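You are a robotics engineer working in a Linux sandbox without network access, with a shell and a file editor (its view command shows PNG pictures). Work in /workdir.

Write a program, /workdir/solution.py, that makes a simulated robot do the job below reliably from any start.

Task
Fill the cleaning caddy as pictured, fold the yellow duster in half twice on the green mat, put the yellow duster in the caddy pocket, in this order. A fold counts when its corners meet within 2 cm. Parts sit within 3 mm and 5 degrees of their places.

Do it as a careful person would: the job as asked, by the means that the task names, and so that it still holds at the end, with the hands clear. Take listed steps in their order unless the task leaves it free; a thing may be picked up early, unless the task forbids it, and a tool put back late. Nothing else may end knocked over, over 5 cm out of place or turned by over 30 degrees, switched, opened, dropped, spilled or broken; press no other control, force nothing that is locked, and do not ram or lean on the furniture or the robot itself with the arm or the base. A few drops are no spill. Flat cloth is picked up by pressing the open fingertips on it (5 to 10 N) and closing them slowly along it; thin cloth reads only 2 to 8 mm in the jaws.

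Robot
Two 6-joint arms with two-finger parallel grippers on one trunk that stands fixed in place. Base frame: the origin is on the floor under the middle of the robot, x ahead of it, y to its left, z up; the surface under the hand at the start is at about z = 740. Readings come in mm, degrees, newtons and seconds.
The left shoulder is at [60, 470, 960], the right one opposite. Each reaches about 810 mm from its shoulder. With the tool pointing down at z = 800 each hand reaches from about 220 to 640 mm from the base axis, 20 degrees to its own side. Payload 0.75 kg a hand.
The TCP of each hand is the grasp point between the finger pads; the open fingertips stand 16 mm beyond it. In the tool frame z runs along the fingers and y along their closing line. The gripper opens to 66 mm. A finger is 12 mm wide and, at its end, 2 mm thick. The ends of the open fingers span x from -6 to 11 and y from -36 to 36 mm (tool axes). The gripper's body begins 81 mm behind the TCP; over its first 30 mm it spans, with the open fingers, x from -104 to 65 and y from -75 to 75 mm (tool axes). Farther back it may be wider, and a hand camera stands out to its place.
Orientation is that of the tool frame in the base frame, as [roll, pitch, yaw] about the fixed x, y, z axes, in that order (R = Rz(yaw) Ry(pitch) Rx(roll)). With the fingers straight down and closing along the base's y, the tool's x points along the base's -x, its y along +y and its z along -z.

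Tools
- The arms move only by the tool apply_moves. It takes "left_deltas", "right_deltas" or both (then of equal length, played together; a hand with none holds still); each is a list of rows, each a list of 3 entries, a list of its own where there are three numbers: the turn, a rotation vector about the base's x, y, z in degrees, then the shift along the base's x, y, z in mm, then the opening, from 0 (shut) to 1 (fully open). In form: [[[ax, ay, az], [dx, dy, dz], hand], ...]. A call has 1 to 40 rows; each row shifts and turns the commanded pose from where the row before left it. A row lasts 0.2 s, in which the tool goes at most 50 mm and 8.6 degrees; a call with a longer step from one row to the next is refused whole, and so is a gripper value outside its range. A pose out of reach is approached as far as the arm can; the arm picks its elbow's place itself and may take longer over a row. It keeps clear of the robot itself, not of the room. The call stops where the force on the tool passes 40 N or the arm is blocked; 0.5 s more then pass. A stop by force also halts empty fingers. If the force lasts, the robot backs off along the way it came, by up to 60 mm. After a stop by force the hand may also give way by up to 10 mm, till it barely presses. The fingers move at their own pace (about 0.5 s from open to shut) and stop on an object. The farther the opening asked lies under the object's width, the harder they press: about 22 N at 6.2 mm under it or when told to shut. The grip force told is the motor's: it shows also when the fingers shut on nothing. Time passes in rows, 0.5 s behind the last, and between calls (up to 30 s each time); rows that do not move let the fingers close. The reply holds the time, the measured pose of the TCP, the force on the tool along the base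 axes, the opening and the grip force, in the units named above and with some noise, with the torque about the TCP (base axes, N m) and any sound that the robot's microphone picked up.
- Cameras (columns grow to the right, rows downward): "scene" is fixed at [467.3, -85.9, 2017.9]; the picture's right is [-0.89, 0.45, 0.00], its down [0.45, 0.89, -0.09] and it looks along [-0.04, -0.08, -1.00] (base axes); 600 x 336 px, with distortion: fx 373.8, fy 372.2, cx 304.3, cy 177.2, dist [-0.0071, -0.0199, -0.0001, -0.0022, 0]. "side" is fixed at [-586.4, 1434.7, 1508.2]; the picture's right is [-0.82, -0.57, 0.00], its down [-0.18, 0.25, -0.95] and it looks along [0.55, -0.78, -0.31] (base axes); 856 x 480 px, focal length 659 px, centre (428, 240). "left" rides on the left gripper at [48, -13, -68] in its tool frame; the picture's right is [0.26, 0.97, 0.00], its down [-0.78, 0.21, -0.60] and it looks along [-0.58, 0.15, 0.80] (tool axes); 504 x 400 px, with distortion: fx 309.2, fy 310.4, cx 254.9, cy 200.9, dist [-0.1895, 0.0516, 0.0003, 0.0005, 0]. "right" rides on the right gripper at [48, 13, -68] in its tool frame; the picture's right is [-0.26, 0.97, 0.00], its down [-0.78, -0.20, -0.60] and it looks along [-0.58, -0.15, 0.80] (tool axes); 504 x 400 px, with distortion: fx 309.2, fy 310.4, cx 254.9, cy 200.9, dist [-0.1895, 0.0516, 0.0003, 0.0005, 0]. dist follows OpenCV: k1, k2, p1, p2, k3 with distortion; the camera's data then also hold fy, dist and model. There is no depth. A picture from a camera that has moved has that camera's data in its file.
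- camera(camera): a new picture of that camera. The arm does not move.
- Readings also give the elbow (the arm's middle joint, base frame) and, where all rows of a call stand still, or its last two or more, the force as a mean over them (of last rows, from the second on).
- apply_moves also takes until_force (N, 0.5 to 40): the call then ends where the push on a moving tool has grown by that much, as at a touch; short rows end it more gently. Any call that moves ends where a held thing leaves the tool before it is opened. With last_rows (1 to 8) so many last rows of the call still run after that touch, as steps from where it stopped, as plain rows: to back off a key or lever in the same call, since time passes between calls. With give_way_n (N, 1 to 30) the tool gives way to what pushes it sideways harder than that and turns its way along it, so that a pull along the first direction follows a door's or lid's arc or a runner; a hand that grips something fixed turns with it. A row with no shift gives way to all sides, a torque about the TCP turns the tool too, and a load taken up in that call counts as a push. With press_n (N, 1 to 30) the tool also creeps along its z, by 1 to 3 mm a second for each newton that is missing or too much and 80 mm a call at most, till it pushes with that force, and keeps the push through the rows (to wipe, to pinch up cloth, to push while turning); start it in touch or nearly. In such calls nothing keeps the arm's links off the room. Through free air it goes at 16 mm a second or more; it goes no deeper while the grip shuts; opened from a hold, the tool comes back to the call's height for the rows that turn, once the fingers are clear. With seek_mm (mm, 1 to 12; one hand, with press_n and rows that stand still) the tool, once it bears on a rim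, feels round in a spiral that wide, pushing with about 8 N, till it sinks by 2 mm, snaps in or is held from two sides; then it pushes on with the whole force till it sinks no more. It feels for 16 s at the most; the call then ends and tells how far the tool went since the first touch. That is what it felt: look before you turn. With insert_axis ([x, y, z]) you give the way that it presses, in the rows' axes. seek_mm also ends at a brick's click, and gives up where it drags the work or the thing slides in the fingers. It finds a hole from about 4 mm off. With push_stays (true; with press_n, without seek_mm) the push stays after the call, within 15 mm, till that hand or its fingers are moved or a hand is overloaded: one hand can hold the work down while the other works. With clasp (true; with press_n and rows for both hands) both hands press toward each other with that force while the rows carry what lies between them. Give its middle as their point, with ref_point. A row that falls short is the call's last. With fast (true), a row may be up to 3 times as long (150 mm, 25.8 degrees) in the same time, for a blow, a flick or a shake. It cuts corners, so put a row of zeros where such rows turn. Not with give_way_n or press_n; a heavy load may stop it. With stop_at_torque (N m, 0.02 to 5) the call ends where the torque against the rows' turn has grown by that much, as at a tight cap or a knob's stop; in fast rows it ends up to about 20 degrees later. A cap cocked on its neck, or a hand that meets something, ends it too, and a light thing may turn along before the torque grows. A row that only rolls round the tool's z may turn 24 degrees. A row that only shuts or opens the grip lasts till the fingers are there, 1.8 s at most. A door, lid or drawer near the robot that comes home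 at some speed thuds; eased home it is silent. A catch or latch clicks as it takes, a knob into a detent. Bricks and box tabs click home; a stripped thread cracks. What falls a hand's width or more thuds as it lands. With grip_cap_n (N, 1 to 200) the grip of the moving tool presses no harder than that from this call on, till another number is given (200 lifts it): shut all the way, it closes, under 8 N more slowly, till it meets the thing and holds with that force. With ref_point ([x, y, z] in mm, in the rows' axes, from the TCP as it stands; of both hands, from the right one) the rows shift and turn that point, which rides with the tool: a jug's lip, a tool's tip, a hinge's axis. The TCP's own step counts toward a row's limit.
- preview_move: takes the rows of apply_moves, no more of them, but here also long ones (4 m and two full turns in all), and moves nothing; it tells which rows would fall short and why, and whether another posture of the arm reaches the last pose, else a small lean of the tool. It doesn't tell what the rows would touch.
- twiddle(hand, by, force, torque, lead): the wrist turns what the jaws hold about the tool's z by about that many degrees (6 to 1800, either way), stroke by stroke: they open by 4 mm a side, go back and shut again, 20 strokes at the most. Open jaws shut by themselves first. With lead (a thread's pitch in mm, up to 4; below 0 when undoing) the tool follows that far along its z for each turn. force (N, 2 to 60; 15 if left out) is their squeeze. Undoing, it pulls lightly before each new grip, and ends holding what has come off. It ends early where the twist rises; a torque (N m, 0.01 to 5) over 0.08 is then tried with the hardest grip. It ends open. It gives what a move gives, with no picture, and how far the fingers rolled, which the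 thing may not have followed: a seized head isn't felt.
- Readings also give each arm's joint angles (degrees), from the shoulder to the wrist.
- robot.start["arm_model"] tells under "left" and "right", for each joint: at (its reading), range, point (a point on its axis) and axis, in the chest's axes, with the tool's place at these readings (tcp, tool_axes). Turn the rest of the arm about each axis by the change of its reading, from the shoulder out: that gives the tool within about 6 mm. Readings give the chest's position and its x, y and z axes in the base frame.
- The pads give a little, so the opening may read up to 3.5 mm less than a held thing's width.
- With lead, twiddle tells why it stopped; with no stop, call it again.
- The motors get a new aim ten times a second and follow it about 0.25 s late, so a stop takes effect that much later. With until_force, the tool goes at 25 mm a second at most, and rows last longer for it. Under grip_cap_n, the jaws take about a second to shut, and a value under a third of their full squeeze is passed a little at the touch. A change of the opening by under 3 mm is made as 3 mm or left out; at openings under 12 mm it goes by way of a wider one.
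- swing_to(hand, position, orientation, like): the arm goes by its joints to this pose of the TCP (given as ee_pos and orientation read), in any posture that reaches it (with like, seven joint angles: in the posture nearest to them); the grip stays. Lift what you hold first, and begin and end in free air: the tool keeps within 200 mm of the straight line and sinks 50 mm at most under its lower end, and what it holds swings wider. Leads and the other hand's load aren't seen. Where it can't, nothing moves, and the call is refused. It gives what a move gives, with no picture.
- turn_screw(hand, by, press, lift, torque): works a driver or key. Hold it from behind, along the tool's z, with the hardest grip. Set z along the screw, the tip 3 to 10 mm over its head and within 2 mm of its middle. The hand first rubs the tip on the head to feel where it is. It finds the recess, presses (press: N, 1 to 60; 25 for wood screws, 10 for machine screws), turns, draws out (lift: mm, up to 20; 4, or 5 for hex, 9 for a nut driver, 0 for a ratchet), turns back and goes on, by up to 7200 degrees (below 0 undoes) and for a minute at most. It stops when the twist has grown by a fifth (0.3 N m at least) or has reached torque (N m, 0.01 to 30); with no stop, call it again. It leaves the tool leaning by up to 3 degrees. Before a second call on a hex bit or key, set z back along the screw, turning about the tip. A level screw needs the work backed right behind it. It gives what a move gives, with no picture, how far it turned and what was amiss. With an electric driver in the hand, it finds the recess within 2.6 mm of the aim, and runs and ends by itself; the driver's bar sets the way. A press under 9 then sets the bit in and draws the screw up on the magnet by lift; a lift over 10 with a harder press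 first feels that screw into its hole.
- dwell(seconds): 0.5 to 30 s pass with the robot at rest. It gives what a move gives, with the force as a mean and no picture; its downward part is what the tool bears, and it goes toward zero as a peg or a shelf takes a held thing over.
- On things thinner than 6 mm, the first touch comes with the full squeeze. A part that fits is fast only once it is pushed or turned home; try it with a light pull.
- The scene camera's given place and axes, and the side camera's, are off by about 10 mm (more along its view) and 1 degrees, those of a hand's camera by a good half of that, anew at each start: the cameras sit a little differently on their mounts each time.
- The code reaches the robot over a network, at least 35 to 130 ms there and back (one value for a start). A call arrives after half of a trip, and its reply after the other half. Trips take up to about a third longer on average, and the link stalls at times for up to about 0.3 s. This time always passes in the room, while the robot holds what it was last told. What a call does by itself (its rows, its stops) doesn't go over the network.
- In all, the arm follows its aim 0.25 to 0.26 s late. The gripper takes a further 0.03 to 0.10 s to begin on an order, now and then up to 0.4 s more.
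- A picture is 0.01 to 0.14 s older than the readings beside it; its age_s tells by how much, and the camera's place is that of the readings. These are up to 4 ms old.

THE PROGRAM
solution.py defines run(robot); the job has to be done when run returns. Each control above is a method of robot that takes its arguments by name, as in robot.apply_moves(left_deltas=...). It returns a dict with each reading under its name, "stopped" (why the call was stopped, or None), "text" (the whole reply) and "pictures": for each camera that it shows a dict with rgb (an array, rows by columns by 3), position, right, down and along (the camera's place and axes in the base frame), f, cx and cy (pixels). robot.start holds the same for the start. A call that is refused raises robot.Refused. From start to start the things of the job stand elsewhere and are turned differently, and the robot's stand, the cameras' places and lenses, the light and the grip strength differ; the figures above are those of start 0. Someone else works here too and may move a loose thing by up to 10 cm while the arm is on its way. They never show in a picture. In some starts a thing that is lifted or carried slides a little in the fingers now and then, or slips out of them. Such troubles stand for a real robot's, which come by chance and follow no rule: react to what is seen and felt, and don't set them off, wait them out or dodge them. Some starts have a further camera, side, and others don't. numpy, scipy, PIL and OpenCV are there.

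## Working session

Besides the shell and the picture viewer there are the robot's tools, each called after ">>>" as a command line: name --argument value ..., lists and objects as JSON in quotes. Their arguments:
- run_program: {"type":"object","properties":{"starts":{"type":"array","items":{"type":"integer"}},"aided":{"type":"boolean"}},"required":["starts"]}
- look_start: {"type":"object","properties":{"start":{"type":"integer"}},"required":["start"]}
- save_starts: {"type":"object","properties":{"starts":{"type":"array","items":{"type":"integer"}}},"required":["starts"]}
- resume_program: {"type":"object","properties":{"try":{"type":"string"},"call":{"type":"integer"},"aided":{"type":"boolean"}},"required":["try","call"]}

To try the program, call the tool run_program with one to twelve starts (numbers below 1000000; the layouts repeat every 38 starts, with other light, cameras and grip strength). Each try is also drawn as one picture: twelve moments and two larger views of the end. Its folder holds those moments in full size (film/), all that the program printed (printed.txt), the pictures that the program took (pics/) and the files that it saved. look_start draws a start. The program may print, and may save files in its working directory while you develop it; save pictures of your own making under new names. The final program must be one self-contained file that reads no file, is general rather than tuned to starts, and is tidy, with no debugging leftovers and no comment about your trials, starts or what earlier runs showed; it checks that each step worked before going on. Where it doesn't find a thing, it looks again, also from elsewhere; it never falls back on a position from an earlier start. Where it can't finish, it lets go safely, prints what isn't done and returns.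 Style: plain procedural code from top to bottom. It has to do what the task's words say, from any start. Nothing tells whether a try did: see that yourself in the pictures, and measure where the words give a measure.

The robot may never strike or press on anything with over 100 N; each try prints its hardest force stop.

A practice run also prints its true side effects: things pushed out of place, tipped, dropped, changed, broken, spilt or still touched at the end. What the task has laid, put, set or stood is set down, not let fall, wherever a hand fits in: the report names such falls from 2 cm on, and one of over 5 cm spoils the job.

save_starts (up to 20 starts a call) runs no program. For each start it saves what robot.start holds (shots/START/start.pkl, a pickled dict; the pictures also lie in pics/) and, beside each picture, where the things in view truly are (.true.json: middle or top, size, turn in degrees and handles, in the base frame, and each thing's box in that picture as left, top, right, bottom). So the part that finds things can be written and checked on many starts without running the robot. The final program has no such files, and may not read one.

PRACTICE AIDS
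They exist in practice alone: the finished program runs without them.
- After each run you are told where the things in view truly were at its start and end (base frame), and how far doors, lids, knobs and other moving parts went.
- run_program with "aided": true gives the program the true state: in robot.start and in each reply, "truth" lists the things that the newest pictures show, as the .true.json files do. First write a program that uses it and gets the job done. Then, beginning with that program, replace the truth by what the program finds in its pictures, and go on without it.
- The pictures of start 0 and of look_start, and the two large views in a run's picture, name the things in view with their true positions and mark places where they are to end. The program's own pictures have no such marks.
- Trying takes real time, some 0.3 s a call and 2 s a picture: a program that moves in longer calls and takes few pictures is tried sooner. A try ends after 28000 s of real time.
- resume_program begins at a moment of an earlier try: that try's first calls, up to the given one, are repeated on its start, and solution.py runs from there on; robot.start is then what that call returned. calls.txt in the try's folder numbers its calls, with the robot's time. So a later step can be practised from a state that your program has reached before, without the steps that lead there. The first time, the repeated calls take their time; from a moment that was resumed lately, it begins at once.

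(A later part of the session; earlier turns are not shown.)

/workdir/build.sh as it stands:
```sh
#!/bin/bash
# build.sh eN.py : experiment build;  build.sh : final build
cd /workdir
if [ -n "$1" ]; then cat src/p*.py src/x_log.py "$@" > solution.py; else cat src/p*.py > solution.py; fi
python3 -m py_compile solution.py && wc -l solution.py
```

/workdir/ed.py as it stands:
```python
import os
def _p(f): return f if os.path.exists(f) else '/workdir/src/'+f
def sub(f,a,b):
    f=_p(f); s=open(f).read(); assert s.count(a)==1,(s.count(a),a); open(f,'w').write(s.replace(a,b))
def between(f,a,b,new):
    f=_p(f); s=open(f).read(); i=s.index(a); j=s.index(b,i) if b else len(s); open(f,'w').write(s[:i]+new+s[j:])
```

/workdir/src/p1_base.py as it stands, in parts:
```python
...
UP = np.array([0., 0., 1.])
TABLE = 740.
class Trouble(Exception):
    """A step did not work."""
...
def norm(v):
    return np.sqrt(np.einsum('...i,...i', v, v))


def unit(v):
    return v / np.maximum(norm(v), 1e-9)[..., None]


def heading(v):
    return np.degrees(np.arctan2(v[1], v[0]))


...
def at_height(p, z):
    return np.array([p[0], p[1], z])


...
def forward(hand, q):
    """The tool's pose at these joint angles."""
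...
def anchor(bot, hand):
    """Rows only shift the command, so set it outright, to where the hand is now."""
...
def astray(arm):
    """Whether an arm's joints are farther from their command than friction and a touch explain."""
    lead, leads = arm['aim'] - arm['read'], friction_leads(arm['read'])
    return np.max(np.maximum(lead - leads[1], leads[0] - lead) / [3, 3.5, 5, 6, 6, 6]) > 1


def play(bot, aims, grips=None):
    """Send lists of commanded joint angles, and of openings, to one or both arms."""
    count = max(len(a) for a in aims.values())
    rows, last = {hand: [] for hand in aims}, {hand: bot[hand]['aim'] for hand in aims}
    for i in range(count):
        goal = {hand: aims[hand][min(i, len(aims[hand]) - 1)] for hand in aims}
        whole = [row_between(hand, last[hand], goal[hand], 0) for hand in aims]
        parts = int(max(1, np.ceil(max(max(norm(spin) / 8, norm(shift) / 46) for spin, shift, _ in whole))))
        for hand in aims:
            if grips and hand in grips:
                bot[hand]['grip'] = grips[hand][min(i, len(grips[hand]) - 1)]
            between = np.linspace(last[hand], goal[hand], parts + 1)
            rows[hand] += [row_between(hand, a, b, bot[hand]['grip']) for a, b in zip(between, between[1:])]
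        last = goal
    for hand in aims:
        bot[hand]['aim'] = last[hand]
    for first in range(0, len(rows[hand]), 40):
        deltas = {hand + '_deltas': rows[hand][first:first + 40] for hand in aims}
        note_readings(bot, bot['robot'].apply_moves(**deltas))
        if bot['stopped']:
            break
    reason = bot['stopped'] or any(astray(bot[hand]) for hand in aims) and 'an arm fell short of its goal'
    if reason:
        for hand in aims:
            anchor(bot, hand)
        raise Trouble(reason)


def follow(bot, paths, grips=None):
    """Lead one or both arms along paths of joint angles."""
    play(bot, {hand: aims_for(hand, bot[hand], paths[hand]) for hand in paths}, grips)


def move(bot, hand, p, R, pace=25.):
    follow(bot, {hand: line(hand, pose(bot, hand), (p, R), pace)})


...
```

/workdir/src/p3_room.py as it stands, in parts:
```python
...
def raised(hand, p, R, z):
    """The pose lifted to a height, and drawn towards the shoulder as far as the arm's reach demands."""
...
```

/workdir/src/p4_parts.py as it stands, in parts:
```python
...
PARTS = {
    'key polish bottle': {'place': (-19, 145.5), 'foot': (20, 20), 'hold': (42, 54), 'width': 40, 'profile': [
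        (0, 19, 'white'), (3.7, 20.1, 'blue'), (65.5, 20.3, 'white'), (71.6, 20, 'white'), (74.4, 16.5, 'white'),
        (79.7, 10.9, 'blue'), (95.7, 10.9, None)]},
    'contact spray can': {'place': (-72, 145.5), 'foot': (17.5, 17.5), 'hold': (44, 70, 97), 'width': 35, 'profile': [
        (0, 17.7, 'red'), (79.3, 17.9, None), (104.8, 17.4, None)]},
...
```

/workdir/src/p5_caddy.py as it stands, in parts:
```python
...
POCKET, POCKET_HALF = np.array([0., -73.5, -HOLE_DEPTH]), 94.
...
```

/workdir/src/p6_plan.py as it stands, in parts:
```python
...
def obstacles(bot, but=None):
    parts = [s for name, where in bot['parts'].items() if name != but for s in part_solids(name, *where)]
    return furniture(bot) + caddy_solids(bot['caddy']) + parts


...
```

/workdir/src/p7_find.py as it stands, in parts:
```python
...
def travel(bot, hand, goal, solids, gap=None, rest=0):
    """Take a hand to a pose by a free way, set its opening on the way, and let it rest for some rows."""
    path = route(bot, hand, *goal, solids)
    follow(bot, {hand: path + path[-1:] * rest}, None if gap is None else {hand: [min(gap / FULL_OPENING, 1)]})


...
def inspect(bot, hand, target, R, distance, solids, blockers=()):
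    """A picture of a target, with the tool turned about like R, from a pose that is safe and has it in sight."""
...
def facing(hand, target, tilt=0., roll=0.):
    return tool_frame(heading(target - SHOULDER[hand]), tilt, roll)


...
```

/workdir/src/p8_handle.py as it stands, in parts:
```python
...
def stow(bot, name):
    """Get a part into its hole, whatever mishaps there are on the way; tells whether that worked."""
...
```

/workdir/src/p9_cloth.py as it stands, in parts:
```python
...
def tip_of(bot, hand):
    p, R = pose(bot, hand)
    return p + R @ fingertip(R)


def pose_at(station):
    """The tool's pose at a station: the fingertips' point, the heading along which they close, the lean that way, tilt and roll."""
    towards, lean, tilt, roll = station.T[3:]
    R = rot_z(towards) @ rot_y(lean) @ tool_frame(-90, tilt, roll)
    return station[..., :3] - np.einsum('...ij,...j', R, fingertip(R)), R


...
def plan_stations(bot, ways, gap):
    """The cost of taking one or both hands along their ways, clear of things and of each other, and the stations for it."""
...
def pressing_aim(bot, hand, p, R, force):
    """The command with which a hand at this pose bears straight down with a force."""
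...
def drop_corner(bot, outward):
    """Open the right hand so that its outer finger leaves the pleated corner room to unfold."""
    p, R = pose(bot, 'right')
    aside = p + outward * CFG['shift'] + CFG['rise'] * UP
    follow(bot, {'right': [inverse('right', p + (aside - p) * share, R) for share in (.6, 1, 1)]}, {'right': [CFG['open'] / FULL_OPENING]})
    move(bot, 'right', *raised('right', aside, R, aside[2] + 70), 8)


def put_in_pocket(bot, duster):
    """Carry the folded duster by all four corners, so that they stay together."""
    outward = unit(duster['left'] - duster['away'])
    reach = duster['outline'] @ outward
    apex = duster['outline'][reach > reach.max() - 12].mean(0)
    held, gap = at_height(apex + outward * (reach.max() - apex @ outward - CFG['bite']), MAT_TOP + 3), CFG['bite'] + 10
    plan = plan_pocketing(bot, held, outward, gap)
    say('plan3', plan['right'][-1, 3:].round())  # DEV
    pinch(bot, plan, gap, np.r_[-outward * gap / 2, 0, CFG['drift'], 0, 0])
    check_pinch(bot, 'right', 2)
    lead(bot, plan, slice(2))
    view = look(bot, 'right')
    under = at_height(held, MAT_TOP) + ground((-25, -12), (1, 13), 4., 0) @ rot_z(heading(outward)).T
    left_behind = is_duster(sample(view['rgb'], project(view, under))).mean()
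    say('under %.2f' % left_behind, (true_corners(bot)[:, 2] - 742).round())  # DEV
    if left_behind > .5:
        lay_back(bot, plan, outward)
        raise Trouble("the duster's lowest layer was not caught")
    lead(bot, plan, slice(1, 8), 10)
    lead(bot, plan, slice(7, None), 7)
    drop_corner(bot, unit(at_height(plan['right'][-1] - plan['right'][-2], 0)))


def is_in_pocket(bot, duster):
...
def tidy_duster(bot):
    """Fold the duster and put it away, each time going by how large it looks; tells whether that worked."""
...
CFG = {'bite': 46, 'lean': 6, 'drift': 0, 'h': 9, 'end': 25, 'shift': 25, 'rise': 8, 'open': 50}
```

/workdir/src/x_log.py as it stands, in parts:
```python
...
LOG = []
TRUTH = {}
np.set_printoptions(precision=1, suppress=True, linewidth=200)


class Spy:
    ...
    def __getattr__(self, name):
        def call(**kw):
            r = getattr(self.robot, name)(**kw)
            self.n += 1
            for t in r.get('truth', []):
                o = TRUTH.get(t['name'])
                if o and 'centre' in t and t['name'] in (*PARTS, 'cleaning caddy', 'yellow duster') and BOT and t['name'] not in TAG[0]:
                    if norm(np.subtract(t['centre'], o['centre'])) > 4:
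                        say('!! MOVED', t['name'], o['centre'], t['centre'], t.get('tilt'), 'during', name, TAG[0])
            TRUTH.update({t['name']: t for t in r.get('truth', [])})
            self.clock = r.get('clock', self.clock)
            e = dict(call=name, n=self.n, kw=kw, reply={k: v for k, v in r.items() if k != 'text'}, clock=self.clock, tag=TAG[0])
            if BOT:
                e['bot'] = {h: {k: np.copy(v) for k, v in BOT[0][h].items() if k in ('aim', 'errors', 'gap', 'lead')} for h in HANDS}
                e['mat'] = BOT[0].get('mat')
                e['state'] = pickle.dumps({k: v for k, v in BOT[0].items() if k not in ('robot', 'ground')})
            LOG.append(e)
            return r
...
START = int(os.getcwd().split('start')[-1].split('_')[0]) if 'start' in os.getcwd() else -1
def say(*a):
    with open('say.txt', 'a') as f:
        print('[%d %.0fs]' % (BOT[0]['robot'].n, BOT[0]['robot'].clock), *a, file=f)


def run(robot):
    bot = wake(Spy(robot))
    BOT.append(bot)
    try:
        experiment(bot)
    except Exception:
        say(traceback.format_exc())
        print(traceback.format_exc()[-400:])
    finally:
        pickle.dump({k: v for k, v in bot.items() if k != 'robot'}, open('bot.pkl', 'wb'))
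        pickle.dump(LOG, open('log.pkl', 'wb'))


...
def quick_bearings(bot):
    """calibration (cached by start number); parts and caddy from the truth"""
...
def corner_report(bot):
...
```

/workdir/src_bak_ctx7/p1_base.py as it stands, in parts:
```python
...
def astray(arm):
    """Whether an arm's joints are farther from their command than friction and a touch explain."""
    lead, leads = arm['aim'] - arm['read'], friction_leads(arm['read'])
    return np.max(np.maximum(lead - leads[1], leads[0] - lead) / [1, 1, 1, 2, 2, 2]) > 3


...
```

View /workdir/v/a.png

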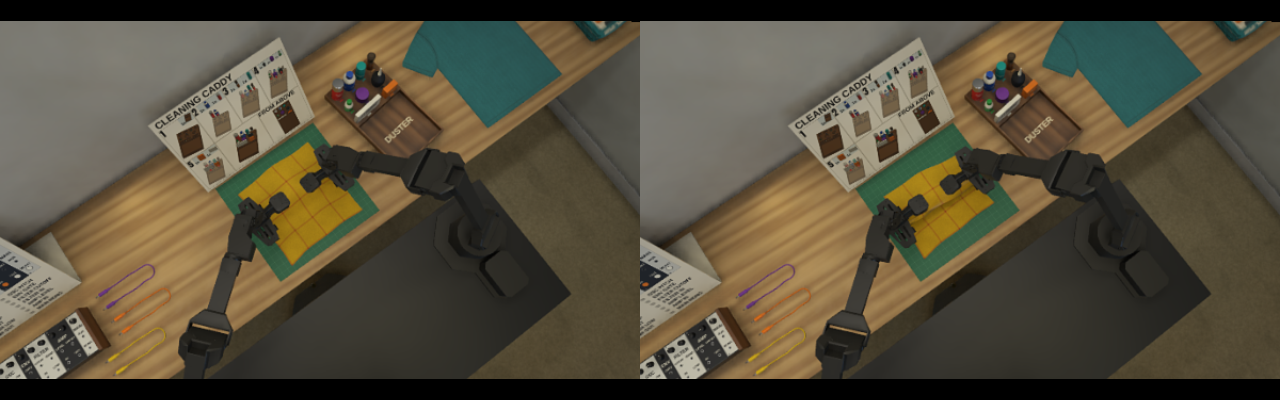

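```bash
cd /workdir; python3 - <<'E'
from ed import *
between('src/p1_base.py',"    reason = bot['stopped'] or any(astray","\n\ndef follow","""    lost = [hand for hand in aims if bot['stopped'] or astray(bot[hand])]
    short = any(norm(forward(hand, last[hand])[0] - forward(hand, bot[hand]['read'])[0]) > 25 for hand in lost)
    reason = bot['stopped'] or short and 'an arm fell short of its goal'
    for hand in lost:
        say('   anchor', hand, bot[hand]['aim'] - bot[hand]['read'])  # DEV
        anchor(bot, hand)
    if reason:
        raise Trouble(reason)
""")
sub('src/p1_base.py',"/ [3, 3.5, 5, 6, 6, 6]) > 1","/ [1, 1, 1, 2, 2, 2]) > 3")
sub('src/x_log.py',"            r = getattr(self.robot, name)(**kw)\n","            if self.clock > LIMIT[0]:\n                raise SystemError('time cap')\n            r = getattr(self.robot, name)(**kw)\n")
sub('src/x_log.py',"TRUTH = {}\n","TRUTH = {}\nLIMIT = [1500]\n")
sub('src/x_log.py',"print(traceback.format_exc()[-400:])","print(traceback.format_exc()[-100:])")
sub('src/p9_cloth.py',"    drop_corner(bot, unit(at_height(plan['right'][-1] - plan['right'][-2], 0)))\n","""    drop_corner(bot, unit(at_height(plan['right'][-1] - plan['right'][-2], 0)))
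    bot['laid'] = plan['right'][-1], unit(at_height(plan['right'][-1] - plan['right'][-2], 0))  # DEV
""")
E
cat > e21.py <<'E'
STARTS = [1, 4, 14, 19, 20, 22, 7, 9, 13, 15, 16, 0]
RELEASES = [dict(h=9, end=25, shift=25, rise=8, open=50), dict(h=42, end=25, shift=25, rise=0, open=66), dict(h=62, end=30, shift=20, rise=0, open=66)]


def pat(bot, inset):
    station, outward = bot['laid']
    d = bot['duster']
    reach = d['outline'] @ outward
    apex = d['outline'][reach > reach.max() - 12].mean(0)
    point = at_height(apex + outward * (reach.max() - apex @ outward - inset), TABLE + 6 + 4)
    cost, plan = plan_stations(bot, {'right': [(point, heading(outward), 0, 0), (point + 50 * UP, heading(outward), 0, 10)]}, 10)
    p, R = pose_at(plan['right'][0])
    travel(bot, 'right', raised('right', p, R, p[2] + 50), obstacles(bot), gap=10)
    move(bot, 'right', p + 4 * UP, R, 6)
    play(bot, {'right': [pressing_aim(bot, 'right', p, R, f) for f in (0, 3, 6, 6, 6)]})
    say('pressed', corner_report(bot), tip_of(bot, 'right') - point)
    move(bot, 'right', *raised('right', p, R, p[2] + 50), 6)
    say('patted', corner_report(bot))


def experiment(bot):
    k = STARTS.index(START)
    LIMIT[0] = 750
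    CFG.update(RELEASES[k % 3], lean=5)
    say('cfg', *CFG.values())
    quick_bearings(bot)
    for name in PARTS:
        if name in ('fader grease pot', 'screen wipes pack', 'cleaning cassette box') or START == 14 and 'spray' in name:
            stow(bot, name)
    if tidy_duster(bot):
        for inset in (40, 22):
            pat(bot, inset)
        pocket = bot['caddy'][0] + bot['caddy'][1] @ POCKET
        inspect(bot, 'right', pocket + 70 * bot['laid'][1], facing('right', pocket), 150, obstacles(bot))
E
./build.sh e21.py
```

```text
2133 solution.py
```

>>> run_program --starts '[1,4,14,19,20,22,7,9,13,15,16,0]' --aided true

```text
start 1: the program ran to its end; ended at 364 s after 147 calls; force stops 0; side effects: none; picture: runs/036_start1/film.png
truly, at the start (base frame, mm): cleaning caddy middle [454.0, -427.0, 753.0], turned 91.0 degrees; contact spray can middle [535.0, 214.0, 792.0], turned -46.0 degrees; key polish bottle middle [466.0, 107.0, 788.0], turned 100.0 degrees; swab tube middle [693.0, 181.0, 782.0], turned 66.0 degrees; key brush middle [515.0, 309.0, 786.0], turned 68.0 degrees; head cleaner bottle middle [622.0, 248.0, 775.0], turned 74.0 degrees; fader grease pot middle [319.0, 132.0, 763.0], turned -145.0 degrees; dust blower middle [622.0, 160.0, 794.0], turned 43.0 degrees; cleaning cassette box middle [337.0, 254.0, 773.0], turned -65.0 degrees; screen wipes pack middle [390.0, 117.0, 770.0], turned 102.0 degrees; yellow duster middle [461.0, -136.0, 743.0], its own corners [[304.0, -2.0, 743.0], [326.0, -282.0, 744.0], [609.0, -265.0, 743.0], [587.0, 15.0, 743.0]], 100% lying open; green mat top [460.0, -135.0, 742.0], turned -90.0 degrees; caddy pocket top [527.0, -427.0, 746.0], turned 91.0 degrees;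 yellow patch plug middle [387.0, 584.0, 745.0], turned -176.0 degrees; yellow patch plug middle [343.0, 584.0, 745.0], turned -177.0 degrees; modular synth middle [490.0, 755.0, 772.0], turned -90.0 degrees
truly, at the end (base frame, mm): cleaning caddy middle [438.0, -426.0, 753.0], turned 90.0 degrees; contact spray can middle [535.0, 214.0, 792.0], turned -46.0 degrees; key polish bottle middle [466.0, 107.0, 788.0], turned 100.0 degrees; swab tube middle [693.0, 181.0, 782.0], turned 66.0 degrees; key brush middle [515.0, 309.0, 786.0], turned 68.0 degrees; head cleaner bottle middle [622.0, 248.0, 775.0], turned 74.0 degrees; fader grease pot middle [352.0, -442.0, 769.0], turned 65.0 degrees; dust blower middle [622.0, 160.0, 794.0], turned 43.0 degrees; cleaning cassette box middle [399.0, -467.0, 779.0], turned -90.0 degrees; screen wipes pack middle [398.0, -366.0, 776.0], turned -89.0 degrees; yellow duster middle [523.0, -418.0, 751.0], its own corners [[461.0, -362.0, 748.0], [448.0, -365.0, 749.0], [447.0, -363.0, 747.0], [456.0, -376.0, 747.0]], 28% lying open; green mat top [460.0, -135.0, 742.0], turned -90.0 degrees; caddy pocket top [512.0, -426.0, 746.0], turned 90.0 degrees; yellow patch plug middle [343.0, 584.0, 745.0], turned -177.0 degrees; yellow patch plug middle [387.0, 584.0, 745.0], turned -176.0 degrees; yellow patch lead middle [365.0, 487.0, 742.0]

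start 4: the program ran to its end; ended at 454 s after 196 calls; force stops 0; side effects: none; picture: runs/036_start4/film.png
truly, at the start (base frame, mm): cleaning caddy middle [506.0, -346.0, 753.0], turned -80.0 degrees; contact spray can middle [547.0, 263.0, 792.0], turned 139.0 degrees; key polish bottle middle [698.0, 427.0, 788.0], turned -55.0 degrees; swab tube middle [631.0, 353.0, 782.0], turned -105.0 degrees; key brush middle [330.0, 244.0, 786.0], turned 56.0 degrees; head cleaner bottle middle [282.0, 333.0, 775.0], turned -39.0 degrees; fader grease pot middle [353.0, 305.0, 763.0], turned 107.0 degrees; dust blower middle [612.0, 463.0, 794.0], turned -40.0 degrees; cleaning cassette box middle [405.0, 398.0, 773.0], turned -111.0 degrees; screen wipes pack middle [467.0, 275.0, 770.0], turned 78.0 degrees; yellow duster middle [481.0, 18.0, 743.0], its own corners [[319.0, 145.0, 743.0], [352.0, -134.0, 744.0], [635.0, -105.0, 743.0], [601.0, 174.0, 743.0]], 100% lying open; green mat top [460.0, 15.0, 742.0], turned -90.0 degrees; caddy pocket top [434.0, -359.0, 746.0], turned -80.0 degrees
truly, at the end (base frame, mm): cleaning caddy middle [507.0, -346.0, 753.0], turned -80.0 degrees; contact spray can middle [547.0, 263.0, 792.0], turned 139.0 degrees; key polish bottle middle [698.0, 427.0, 788.0], turned -55.0 degrees; swab tube middle [631.0, 353.0, 782.0], turned -105.0 degrees; key brush middle [330.0, 244.0, 786.0], turned 56.0 degrees; head cleaner bottle middle [282.0, 333.0, 775.0], turned -39.0 degrees; fader grease pot middle [591.0, -315.0, 769.0], turned 103.0 degrees; dust blower middle [612.0, 463.0, 794.0], turned -40.0 degrees; cleaning cassette box middle [540.0, -299.0, 779.0], turned -80.0 degrees; screen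 wipes pack middle [557.0, -398.0, 776.0], turned -80.0 degrees; yellow duster middle [445.0, -348.0, 752.0], its own corners [[370.0, -307.0, 747.0], [364.0, -307.0, 750.0], [362.0, -309.0, 749.0], [368.0, -312.0, 747.0]], 27% lying open; green mat top [460.0, 15.0, 742.0], turned -90.0 degrees; caddy pocket top [435.0, -358.0, 746.0], turned -80.0 degrees; yellow patch lead middle [365.0, 637.0, 742.0]; yellow patch plug middle [343.0, 734.0, 745.0], turned -177.0 degrees; yellow patch plug middle [387.0, 734.0, 745.0], turned -176.0 degrees

start 14: the program ran to its end; ended at 511 s after 233 calls; force stops 0; side effects: none; picture: runs/036_start14/film.png
truly, at the start (base frame, mm): cleaning caddy middle [454.0, -395.0, 753.0], turned -90.0 degrees; contact spray can middle [581.0, 119.0, 794.0], turned 177.0 degrees; key polish bottle middle [589.0, 223.0, 788.0], turned 159.0 degrees; swab tube middle [678.0, 237.0, 782.0], turned 82.0 degrees; key brush middle [399.0, 177.0, 786.0], turned 143.0 degrees; head cleaner bottle middle [281.0, 139.0, 775.0], turned -158.0 degrees; fader grease pot middle [583.0, 336.0, 763.0], turned 110.0 degrees; dust blower middle [336.0, 296.0, 794.0], turned -111.0 degrees; cleaning cassette box middle [423.0, 312.0, 773.0], turned -78.0 degrees; screen wipes pack middle [502.0, 164.0, 770.0], turned -63.0 degrees; yellow duster middle [475.0, -93.0, 743.0], its own corners [[313.0, 35.0, 743.0], [346.0, -244.0, 744.0], [628.0, -216.0, 743.0], [595.0, 63.0, 743.0]], 100% lying open; green mat top [460.0, -85.0, 742.0], turned -90.0 degrees; caddy pocket top [381.0, -395.0, 746.0], turned -90.0 degrees; modular synth middle [490.0, 805.0, 772.0], turned -90.0 degrees; yellow patch plug middle [387.0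, 634.0, 745.0], turned -176.0 degrees; yellow patch plug middle [343.0, 634.0, 745.0], turned -177.0 degrees
truly, at the end (base frame, mm): cleaning caddy middle [455.0, -395.0, 753.0], turned -90.0 degrees; contact spray can middle [599.0, -322.0, 798.0], turned 86.0 degrees; key polish bottle middle [589.0, 223.0, 788.0], turned 159.0 degrees; swab tube middle [678.0, 237.0, 782.0], turned 82.0 degrees; key brush middle [399.0, 177.0, 786.0], turned 143.0 degrees; head cleaner bottle middle [281.0, 139.0, 775.0], turned -158.0 degrees; fader grease pot middle [542.0, -378.0, 769.0], turned 22.0 degrees; dust blower middle [336.0, 296.0, 794.0], turned -111.0 degrees; cleaning cassette box middle [494.0, -354.0, 779.0], turned 91.0 degrees; screen wipes pack middle [495.0, -454.0, 776.0], turned -89.0 degrees; yellow duster middle [384.0, -387.0, 752.0], its own corners [[315.0, -325.0, 747.0], [317.0, -324.0, 750.0], [315.0, -326.0, 749.0], [323.0, -334.0, 749.0]], 27% lying open; green mat top [460.0, -85.0, 742.0], turned -90.0 degrees; caddy pocket top [381.0, -395.0, 746.0], turned -90.0 degrees; yellow patch plug middle [343.0, 634.0, 745.0], turned -177.0 degrees; yellow patch plug middle [387.0, 634.0, 745.0], turned -176.0 degrees; yellow patch lead middle [365.0, 537.0, 742.0]

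start 19: the program ran to its end; ended at 447 s after 179 calls; force stops 0; side effects: none; picture: runs/036_start19/film.png
truly, at the start (base frame, mm): cleaning caddy middle [528.0, -528.0, 753.0], turned -82.0 degrees; contact spray can middle [281.0, 149.0, 792.0], turned 72.0 degrees; key polish bottle middle [514.0, 255.0, 788.0], turned 165.0 degrees; swab tube middle [446.0, 125.0, 782.0], turned 69.0 degrees; key brush middle [517.0, 108.0, 786.0], turned 135.0 degrees; head cleaner bottle middle [569.0, 129.0, 775.0], turned 9.0 degrees; fader grease pot middle [626.0, 246.0, 763.0], turned -4.0 degrees; dust blower middle [378.0, 120.0, 794.0], turned -99.0 degrees; cleaning cassette box middle [456.0, 211.0, 773.0], turned -86.0 degrees; screen wipes pack middle [404.0, 190.0, 770.0], turned -125.0 degrees; yellow duster middle [454.0, -145.0, 743.0], its own corners [[304.0, -3.0, 743.0], [311.0, -284.0, 744.0], [595.0, -282.0, 743.0], [588.0, -1.0, 743.0]], 100% lying open; green mat top [460.0, -135.0, 742.0], turned -90.0 degrees; caddy pocket top [455.0, -538.0, 746.0], turned -82.0 degrees; yellow patch plug middle [387.0, 584.0, 745.0], turned -176.0 degrees; yellow patch plug middle [343.0, 584.0, 745.0], turned -177.0 degrees; modular synth middle [490.0, 755.0, 772.0], turned -90.0 degrees
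truly, at the end (base frame, mm): cleaning caddy middle [528.0, -528.0, 753.0], turned -82.0 degrees; contact spray can middle [281.0, 149.0, 792.0], turned 72.0 degrees; key polish bottle middle [514.0, 255.0, 788.0], turned 165.0 degrees; swab tube middle [446.0, 125.0, 782.0], turned 69.0 degrees; key brush middle [517.0, 108.0, 786.0], turned 135.0 degrees; head cleaner bottle middle [569.0, 129.0, 775.0], turned 9.0 degrees; fader grease pot middle [612.0, -501.0, 769.0], turned -87.0 degrees; dust blower middle [378.0, 120.0, 794.0], turned -99.0 degrees; cleaning cassette box middle [562.0, -484.0, 779.0], turned 98.0 degrees; screen wipes pack middle [575.0, -582.0, 776.0], turned 98.0 degrees; yellow duster middle [459.0, -537.0, 750.0], its own corners [[395.0, -479.0, 749.0], [385.0, -480.0, 747.0], [384.0, -483.0, 747.0], [392.0, -490.0, 747.0]], 28% lying open; green mat top [460.0, -135.0, 742.0], turned -90.0 degrees; caddy pocket top [455.0, -538.0, 746.0], turned -82.0 degrees; yellow patch plug middle [343.0, 584.0, 745.0], turned -177.0 degrees; yellow patch plug middle [387.0, 584.0, 745.0], turned -176.0 degrees; yellow patch lead middle [365.0, 487.0, 742.0]

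start 20: the program ran to its end; ended at 429 s after 186 calls; force stops 0; side effects: none; picture: runs/036_start20/film.png
truly, at the start (base frame, mm): cleaning caddy middle [512.0, -436.0, 753.0], turned -85.0 degrees; contact spray can middle [564.0, 238.0, 792.0], turned 75.0 degrees; key polish bottle middle [525.0, 363.0, 788.0], turned 2.0 degrees; swab tube middle [696.0, 285.0, 782.0], turned 120.0 degrees; key brush middle [466.0, 152.0, 786.0], turned -76.0 degrees; head cleaner bottle middle [393.0, 396.0, 775.0], turned 44.0 degrees; fader grease pot middle [308.0, 193.0, 763.0], turned 118.0 degrees; dust blower middle [383.0, 169.0, 794.0], turned 176.0 degrees; cleaning cassette box middle [487.0, 240.0, 773.0], turned -116.0 degrees; screen wipes pack middle [308.0, 269.0, 770.0], turned 86.0 degrees; yellow duster middle [450.0, -109.0, 743.0], its own corners [[293.0, 25.0, 743.0], [315.0, -255.0, 744.0], [598.0, -238.0, 743.0], [576.0, 42.0, 743.0]], 100% lying open; green mat top [460.0, -85.0, 742.0], turned -90.0 degrees; caddy pocket top [439.0, -443.0, 746.0], turned -85.0 degrees; orange patch lead middle [455.0, 462.0, 742.0]; purple patch lead middle [545.0, 462.0, 742.0]; caddy leaflet middle [741.0, -66.0, 873.0], turned -89.0 degrees
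truly, at the end (base frame, mm): cleaning caddy middle [512.0, -437.0, 753.0], turned -85.0 degrees; contact spray can middle [564.0, 238.0, 792.0], turned 75.0 degrees; key polish bottle middle [525.0, 363.0, 788.0], turned 2.0 degrees; swab tube middle [696.0, 285.0, 782.0], turned 120.0 degrees; key brush middle [466.0, 152.0, 786.0], turned -76.0 degrees; head cleaner bottle middle [393.0, 396.0, 775.0], turned 44.0 degrees; fader grease pot middle [599.0, -414.0, 769.0], turned 66.0 degrees; dust blower middle [383.0, 169.0, 794.0], turned 176.0 degrees; cleaning cassette box middle [548.0, -394.0, 779.0], turned -85.0 degrees; screen wipes pack middle [559.0, -493.0, 776.0], turned -85.0 degrees; yellow duster middle [445.0, -439.0, 751.0], its own corners [[374.0, -381.0, 747.0], [373.0, -383.0, 751.0], [368.0, -385.0, 749.0], [383.0, -402.0, 748.0]], 28% lying open; green mat top [460.0, -85.0, 742.0], turned -90.0 degrees; caddy pocket top [439.0, -443.0, 746.0], turned -85.0 degrees; yellow patch plug middle [343.0, 634.0, 745.0], turned -177.0 degrees; yellow patch plug middle [387.0, 634.0, 745.0], turned -176.0 degrees; yellow patch lead middle [365.0, 537.0, 742.0]

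start 22: the program ran to its end; ended at 440 s after 176 calls; force stops 0; side effects: none; picture: runs/036_start22/film.png
truly, at the start (base frame, mm): cleaning caddy middle [495.0, -355.0, 753.0], turned -76.0 degrees; contact spray can middle [596.0, 337.0, 792.0], turned 48.0 degrees; key polish bottle middle [492.0, 408.0, 788.0], turned -14.0 degrees; swab tube middle [599.0, 433.0, 782.0], turned 35.0 degrees; key brush middle [703.0, 279.0, 786.0], turned 42.0 degrees; head cleaner bottle middle [428.0, 326.0, 775.0], turned -176.0 degrees; fader grease pot middle [308.0, 259.0, 763.0], turned -23.0 degrees; dust blower middle [685.0, 468.0, 794.0], turned 156.0 degrees; cleaning cassette box middle [297.0, 394.0, 773.0], turned -74.0 degrees; screen wipes pack middle [517.0, 243.0, 770.0], turned -168.0 degrees; yellow duster middle [448.0, 44.0, 743.0], its own corners [[297.0, 185.0, 743.0], [307.0, -96.0, 744.0], [590.0, -92.0, 743.0], [581.0, 189.0, 743.0]], 100% lying open; green mat top [460.0, 15.0, 742.0], turned -90.0 degrees; caddy pocket top [423.0, -374.0, 746.0], turned -76.0 degrees; yellow patch plug middle [343.0, 734.0, 745.0], turned -177.0 degrees; yellow patch plug middle [387.0, 734.0, 745.0], turned -176.0 degrees; yellow patch lead middle [365.0, 637.0, 742.0]
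truly, at the end (base frame, mm): cleaning caddy middle [495.0, -355.0, 753.0], turned -76.0 degrees; contact spray can middle [596.0, 337.0, 792.0], turned 48.0 degrees; key polish bottle middle [492.0, 408.0, 788.0], turned -14.0 degrees; swab tube middle [599.0, 433.0, 782.0], turned 35.0 degrees; key brush middle [703.0, 279.0, 786.0], turned 42.0 degrees; head cleaner bottle middle [428.0, 326.0, 775.0], turned -176.0 degrees; fader grease pot middle [577.0, -319.0, 769.0], turned -82.0 degrees; dust blower middle [685.0, 468.0, 794.0], turned 156.0 degrees; cleaning cassette box middle [524.0, -306.0, 779.0], turned 104.0 degrees; screen wipes pack middle [550.0, -402.0, 776.0], turned -75.0 degrees; yellow duster middle [429.0, -361.0, 751.0], its own corners [[347.0, -317.0, 747.0], [345.0, -328.0, 750.0], [341.0, -331.0, 748.0], [346.0, -346.0, 747.0]], 27% lying open; green mat top [460.0, 15.0, 742.0], turned -90.0 degrees; caddy pocket top [424.0, -374.0, 746.0], turned -76.0 degrees; yellow patch lead middle [365.0, 637.0, 742.0]; yellow patch plug middle [343.0, 734.0, 745.0], turned -177.0 degrees; yellow patch plug middle [387.0, 734.0, 745.0], turned -176.0 degrees

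start 7: the program ran to its end; ended at 413 s after 176 calls; force stops 0; side effects: none; picture: runs/036_start7/film.png
truly, at the start (base frame, mm): cleaning caddy middle [473.0, -357.0, 753.0], turned -84.0 degrees; contact spray can middle [543.0, 362.0, 792.0], turned 81.0 degrees; key polish bottle middle [475.0, 301.0, 788.0], turned -53.0 degrees; swab tube middle [368.0, 369.0, 782.0], turned -47.0 degrees; key brush middle [684.0, 293.0, 786.0], turned 179.0 degrees; head cleaner bottle middle [593.0, 316.0, 775.0], turned 91.0 degrees; fader grease pot middle [294.0, 228.0, 763.0], turned -141.0 degrees; dust blower middle [317.0, 438.0, 794.0], turned -31.0 degrees; cleaning cassette box middle [452.0, 413.0, 773.0], turned -81.0 degrees; screen wipes pack middle [392.0, 285.0, 770.0], turned 8.0 degrees; yellow duster middle [481.0, 5.0, 743.0], its own corners [[325.0, 140.0, 743.0], [345.0, -140.0, 744.0], [628.0, -125.0, 743.0], [608.0, 155.0, 743.0]], 100% lying open; green mat top [460.0, 15.0, 742.0], turned -90.0 degrees; caddy pocket top [400.0, -365.0, 746.0], turned -84.0 degrees
truly, at the end (base frame, mm): cleaning caddy middle [474.0, -355.0, 753.0], turned -84.0 degrees; contact spray can middle [543.0, 362.0, 792.0], turned 81.0 degrees; key polish bottle middle [475.0, 301.0, 788.0], turned -53.0 degrees; swab tube middle [368.0, 369.0, 782.0], turned -47.0 degrees; key brush middle [684.0, 293.0, 786.0], turned 179.0 degrees; head cleaner bottle middle [593.0, 316.0, 775.0], turned 91.0 degrees; fader grease pot middle [560.0, -331.0, 769.0], turned 164.0 degrees; dust blower middle [317.0, 438.0, 794.0], turned -31.0 degrees; cleaning cassette box middle [510.0, -311.0, 779.0], turned 96.0 degrees; screen wipes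 pack middle [521.0, -410.0, 776.0], turned -84.0 degrees; yellow duster middle [408.0, -351.0, 754.0], its own corners [[350.0, -307.0, 747.0], [328.0, -304.0, 748.0], [329.0, -306.0, 747.0], [351.0, -314.0, 747.0]], 27% lying open; green mat top [460.0, 15.0, 742.0], turned -90.0 degrees; caddy pocket top [401.0, -362.0, 746.0], turned -84.0 degrees; yellow patch lead middle [365.0, 637.0, 742.0]; yellow patch plug middle [343.0, 734.0, 745.0], turned -177.0 degrees; yellow patch plug middle [387.0, 734.0, 745.0], turned -176.0 degrees

start 9: the program ran to its end; ended at 430 s after 181 calls; force stops 0; side effects: none; picture: runs/036_start9/film.png
truly, at the start (base frame, mm): cleaning caddy middle [548.0, -442.0, 753.0], turned 100.0 degrees; contact spray can middle [321.0, 179.0, 792.0], turned 97.0 degrees; key polish bottle middle [556.0, 334.0, 788.0], turned 69.0 degrees; swab tube middle [721.0, 346.0, 782.0], turned -73.0 degrees; key brush middle [720.0, 283.0, 786.0], turned -155.0 degrees; head cleaner bottle middle [601.0, 258.0, 775.0], turned 149.0 degrees; fader grease pot middle [306.0, 303.0, 763.0], turned 7.0 degrees; dust blower middle [519.0, 171.0, 794.0], turned -111.0 degrees; cleaning cassette box middle [453.0, 266.0, 773.0], turned -44.0 degrees; screen wipes pack middle [298.0, 122.0, 771.0], turned -138.0 degrees; yellow duster middle [438.0, -76.0, 743.0], its own corners [[281.0, 58.0, 743.0], [303.0, -223.0, 744.0], [587.0, -204.0, 743.0], [564.0, 76.0, 743.0]], 100% lying open; green mat top [460.0, -85.0, 742.0], turned -90.0 degrees; caddy pocket top [621.0, -429.0, 746.0], turned 100.0 degrees; yellow patch plug middle [343.0, 634.0, 745.0], turned -177.0 degrees; yellow patch plug middle [387.0, 634.0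, 745.0], turned -176.0 degrees; modular synth middle [490.0, 805.0, 772.0], turned -90.0 degrees
truly, at the end (base frame, mm): cleaning caddy middle [548.0, -442.0, 753.0], turned 100.0 degrees; contact spray can middle [321.0, 179.0, 792.0], turned 97.0 degrees; key polish bottle middle [556.0, 334.0, 788.0], turned 69.0 degrees; swab tube middle [721.0, 346.0, 782.0], turned -73.0 degrees; key brush middle [720.0, 283.0, 786.0], turned -155.0 degrees; head cleaner bottle middle [601.0, 258.0, 775.0], turned 149.0 degrees; fader grease pot middle [466.0, -474.0, 769.0], turned -88.0 degrees; dust blower middle [519.0, 171.0, 794.0], turned -111.0 degrees; cleaning cassette box middle [517.0, -489.0, 779.0], turned -80.0 degrees; screen wipes pack middle [499.0, -390.0, 776.0], turned -80.0 degrees; yellow duster middle [620.0, -425.0, 752.0], its own corners [[547.0, -381.0, 747.0], [546.0, -374.0, 747.0], [539.0, -382.0, 747.0], [558.0, -398.0, 748.0]], 27% lying open; green mat top [460.0, -85.0, 742.0], turned -90.0 degrees; caddy pocket top [621.0, -429.0, 746.0], turned 100.0 degrees; yellow patch plug middle [343.0, 634.0, 745.0], turned -177.0 degrees; yellow patch plug middle [387.0, 634.0, 745.0], turned -176.0 degrees; yellow patch lead middle [365.0, 537.0, 742.0]
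the duster's lowest layer was not caught; trying again

start 13: the program ran to its end; ended at 751 s after 331 calls; force stops 0; side effects: none; picture: runs/036_start13/film.png
truly, at the start (base frame, mm): cleaning caddy middle [493.0, -381.0, 753.0], turned 98.0 degrees; contact spray can middle [501.0, 388.0, 792.0], turned 17.0 degrees; key polish bottle middle [542.0, 319.0, 788.0], turned 108.0 degrees; swab tube middle [539.0, 250.0, 782.0], turned -68.0 degrees; key brush middle [678.0, 272.0, 786.0], turned 136.0 degrees; head cleaner bottle middle [477.0, 281.0, 775.0], turned 9.0 degrees; fader grease pot middle [721.0, 402.0, 763.0], turned -109.0 degrees; dust blower middle [322.0, 346.0, 794.0], turned -117.0 degrees; cleaning cassette box middle [415.0, 317.0, 773.0], turned -89.0 degrees; screen wipes pack middle [359.0, 270.0, 770.0], turned -178.0 degrees; yellow duster middle [451.0, 4.0, 743.0], its own corners [[283.0, 124.0, 743.0], [330.0, -154.0, 744.0], [610.0, -111.0, 743.0], [563.0, 166.0, 743.0]], 100% lying open; green mat top [460.0, 15.0, 742.0], turned -90.0 degrees; caddy pocket top [566.0, -370.0, 746.0], turned 98.0 degrees
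truly, at the end (base frame, mm): cleaning caddy middle [493.0, -381.0, 753.0], turned 98.0 degrees; contact spray can middle [501.0, 388.0, 792.0], turned 17.0 degrees; key polish bottle middle [542.0, 319.0, 788.0], turned 108.0 degrees; swab tube middle [539.0, 250.0, 782.0], turned -68.0 degrees; key brush middle [678.0, 272.0, 786.0], turned 136.0 degrees; head cleaner bottle middle [477.0, 281.0, 775.0], turned 9.0 degrees; fader grease pot middle [410.0, -409.0, 769.0], turned 139.0 degrees; dust blower middle [322.0, 346.0, 794.0], turned -117.0 degrees; cleaning cassette box middle [461.0, -430.0, 788.0], turned -82.0 degrees; screen wipes pack middle [444.0, -327.0, 776.0], turned 98.0 degrees; yellow duster middle [451.0, 4.0, 743.0], its own corners [[283.0, 124.0, 743.0], [330.0, -154.0, 744.0], [610.0, -111.0, 743.0], [563.0, 166.0, 743.0]], 100% lying open; green mat top [460.0, 15.0, 742.0], turned -90.0 degrees; caddy pocket top [566.0, -370.0, 746.0], turned 98.0 degrees; yellow patch lead middle [365.0, 637.0, 742.0]; orange patch lead middle [455.0, 562.0, 742.0]; purple patch lead middle [545.0, 562.0, 742.0]
the cleaning cassette box is not in its hole; trying again
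the cleaning cassette box is not where it was; trying again
the cleaning cassette box is not where it was; trying again
the cleaning cassette box is not where it was; trying again
the cleaning cassette box is not where it was; trying again
the cleaning cassette box is not where it was; trying again
the cleaning cassette box is not where it was; trying again
the cleaning cassette box is not where it was; trying again
^^
  File "solution.py", line 1978, in call
    raise SystemError('time cap')
SystemError: time cap

start 15: the program ran to its end; ended at 449 s after 185 calls; force stops 0; side effects: none; picture: runs/036_start15/film.png
truly, at the start (base frame, mm): cleaning caddy middle [478.0, -471.0, 753.0], turned -85.0 degrees; contact spray can middle [483.0, 131.0, 792.0], turned -180.0 degrees; key polish bottle middle [694.0, 194.0, 788.0], turned -71.0 degrees; swab tube middle [296.0, 270.0, 782.0], turned 74.0 degrees; key brush middle [295.0, 156.0, 786.0], turned -83.0 degrees; head cleaner bottle middle [586.0, 341.0, 775.0], turned -116.0 degrees; fader grease pot middle [679.0, 410.0, 763.0], turned 124.0 degrees; dust blower middle [438.0, 189.0, 794.0], turned 171.0 degrees; cleaning cassette box middle [509.0, 281.0, 773.0], turned -68.0 degrees; screen wipes pack middle [363.0, 163.0, 770.0], turned -84.0 degrees; yellow duster middle [446.0, -95.0, 743.0], its own corners [[295.0, 46.0, 743.0], [305.0, -235.0, 744.0], [589.0, -230.0, 743.0], [578.0, 51.0, 743.0]], 100% lying open; green mat top [460.0, -85.0, 742.0], turned -90.0 degrees; caddy pocket top [405.0, -477.0, 746.0], turned -85.0 degrees; caddy leaflet middle [744.0, -85.0, 873.0], turned -90.0 degrees
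truly, at the end (base frame, mm): cleaning caddy middle [479.0, -470.0, 753.0], turned -85.0 degrees; contact spray can middle [483.0, 131.0, 792.0], turned -180.0 degrees; key polish bottle middle [694.0, 194.0, 788.0], turned -71.0 degrees; swab tube middle [296.0, 270.0, 782.0], turned 74.0 degrees; key brush middle [295.0, 156.0, 786.0], turned -83.0 degrees; head cleaner bottle middle [586.0, 341.0, 775.0], turned -116.0 degrees; fader grease pot middle [564.0, -447.0, 769.0], turned 9.0 degrees; dust blower middle [438.0, 189.0, 794.0], turned 171.0 degrees; cleaning cassette box middle [515.0, -427.0, 779.0], turned 96.0 degrees; screen wipes pack middle [525.0, -526.0, 776.0], turned 95.0 degrees; yellow duster middle [416.0, -466.0, 751.0], its own corners [[349.0, -414.0, 747.0], [335.0, -417.0, 753.0], [336.0, -420.0, 750.0], [352.0, -429.0, 747.0]], 28% lying open; green mat top [460.0, -85.0, 742.0], turned -90.0 degrees; caddy pocket top [406.0, -477.0, 746.0], turned -85.0 degrees; yellow patch plug middle [343.0, 634.0, 745.0], turned -177.0 degrees; yellow patch plug middle [387.0, 634.0, 745.0], turned -176.0 degrees; yellow patch lead middle [365.0, 537.0, 742.0]

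start 16: the program ran to its end; ended at 573 s after 241 calls; force stops 0; side effects: none; picture: runs/036_start16/film.png
truly, at the start (base frame, mm): cleaning caddy middle [643.0, -500.0, 753.0], turned 93.0 degrees; contact spray can middle [596.0, 102.0, 792.0], turned -62.0 degrees; key polish bottle middle [652.0, 298.0, 788.0], turned 128.0 degrees; swab tube middle [688.0, 204.0, 782.0], turned -22.0 degrees; key brush middle [485.0, 140.0, 786.0], turned -177.0 degrees; head cleaner bottle middle [680.0, 138.0, 775.0], turned 133.0 degrees; fader grease pot middle [395.0, 326.0, 763.0], turned 31.0 degrees; dust blower middle [574.0, 210.0, 794.0], turned -172.0 degrees; cleaning cassette box middle [422.0, 219.0, 773.0], turned -88.0 degrees; screen wipes pack middle [417.0, 117.0, 770.0], turned 65.0 degrees; yellow duster middle [511.0, -136.0, 743.0], its own corners [[354.0, -2.0, 743.0], [376.0, -282.0, 744.0], [659.0, -265.0, 743.0], [637.0, 15.0, 743.0]], 100% lying open; green mat top [510.0, -135.0, 742.0], turned -90.0 degrees; caddy pocket top [716.0, -496.0, 746.0], turned 93.0 degrees; yellow patch plug middle [393.0, 584.0, 745.0], turned -177.0 degrees; yellow patch plug middle [437.0, 584.0, 745.0], turned -176.0 degrees; modular synth middle [540.0, 755.0, 772.0], turned -90.0 degrees
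truly, at the end (base frame, mm): cleaning caddy middle [643.0, -500.0, 753.0], turned 93.0 degrees; contact spray can middle [596.0, 102.0, 792.0], turned -62.0 degrees; key polish bottle middle [652.0, 298.0, 788.0], turned 128.0 degrees; swab tube middle [688.0, 204.0, 782.0], turned -22.0 degrees; key brush middle [485.0, 140.0, 786.0], turned -177.0 degrees; head cleaner bottle middle [680.0, 138.0, 775.0], turned 133.0 degrees; fader grease pot middle [557.0, -519.0, 769.0], turned -146.0 degrees; dust blower middle [574.0, 210.0, 794.0], turned -172.0 degrees; cleaning cassette box middle [604.0, -541.0, 779.0], turned 93.0 degrees; screen wipes pack middle [599.0, -441.0, 776.0], turned -87.0 degrees; yellow duster middle [718.0, -482.0, 763.0], its own corners [[645.0, -349.0, 751.0], [743.0, -571.0, 750.0], [734.0, -561.0, 751.0], [725.0, -534.0, 764.0]], 27% lying open; green mat top [510.0, -135.0, 742.0], turned -90.0 degrees; caddy pocket top [716.0, -496.0, 746.0], turned 93.0 degrees; yellow patch plug middle [393.0, 584.0, 745.0], turned -177.0 degrees; yellow patch plug middle [437.0, 584.0, 745.0], turned -176.0 degrees; yellow patch lead middle [415.0, 487.0, 742.0]
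the fader grease pot is not where it was; trying again
the duster's lowest layer was not caught; trying again
the duster's lowest layer was not caught; trying again
the duster's lowest layer was not caught; trying again
the duster's lowest layer was not caught; trying again
the duster's lowest layer was not caught; trying again
the pocket is out of reach; trying again

start 0: the program ran to its end; ended at 367 s after 156 calls; force stops 0; side effects: none; picture: runs/036_start0/film.png
truly, at the start (base frame, mm): cleaning caddy middle [496.0, -529.0, 753.0], turned -92.0 degrees; contact spray can middle [306.0, 272.0, 792.0], turned -56.0 degrees; key polish bottle middle [548.0, 134.0, 788.0], turned 142.0 degrees; swab tube middle [579.0, 216.0, 782.0], turned -48.0 degrees; key brush middle [475.0, 73.0, 786.0], turned -59.0 degrees; head cleaner bottle middle [617.0, 140.0, 775.0], turned -5.0 degrees; fader grease pot middle [309.0, 60.0, 763.0], turned -157.0 degrees; dust blower middle [489.0, 254.0, 794.0], turned -165.0 degrees; cleaning cassette box middle [459.0, 160.0, 773.0], turned -109.0 degrees; screen wipes pack middle [415.0, 66.0, 770.0], turned -98.0 degrees; yellow duster middle [414.0, -217.0, 743.0], its own corners [[252.0, -90.0, 743.0], [285.0, -369.0, 744.0], [567.0, -340.0, 743.0], [534.0, -61.0, 743.0]], 100% lying open; green mat top [410.0, -185.0, 742.0], turned -90.0 degrees; caddy pocket top [423.0, -527.0, 746.0], turned -92.0 degrees; modular synth middle [440.0, 705.0, 772.0], turned -90.0 degrees; yellow patch plug middle [337.0, 534.0, 745.0], turned -176.0 degrees; yellow patch plug middle [293.0, 534.0, 745.0], turned -177.0 degrees
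truly, at the end (base frame, mm): cleaning caddy middle [495.0, -529.0, 753.0], turned -92.0 degrees; contact spray can middle [306.0, 272.0, 792.0], turned -56.0 degrees; key polish bottle middle [548.0, 134.0, 788.0], turned 142.0 degrees; swab tube middle [579.0, 216.0, 782.0], turned -48.0 degrees; key brush middle [475.0, 73.0, 786.0], turned -59.0 degrees; head cleaner bottle middle [617.0, 140.0, 775.0], turned -5.0 degrees; fader grease pot middle [583.0, -516.0, 769.0], turned 145.0 degrees; dust blower middle [489.0, 254.0, 794.0], turned -165.0 degrees; cleaning cassette box middle [535.0, -490.0, 779.0], turned -92.0 degrees; screen wipes pack middle [535.0, -590.0, 776.0], turned 88.0 degrees; yellow duster middle [428.0, -521.0, 751.0], its own corners [[375.0, -445.0, 747.0], [366.0, -455.0, 749.0], [360.0, -457.0, 747.0], [374.0, -478.0, 747.0]], 28% lying open; green mat top [410.0, -185.0, 742.0], turned -90.0 degrees; caddy pocket top [422.0, -527.0, 746.0], turned -92.0 degrees; yellow patch plug middle [293.0, 534.0, 745.0], turned -177.0 degrees; yellow patch plug middle [337.0, 534.0, 745.0], turned -176.0 degrees; modular synth middle [440.0, 705.0, 772.0], turned -90.0 degrees
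the fader grease pot is not where it was; trying again
```

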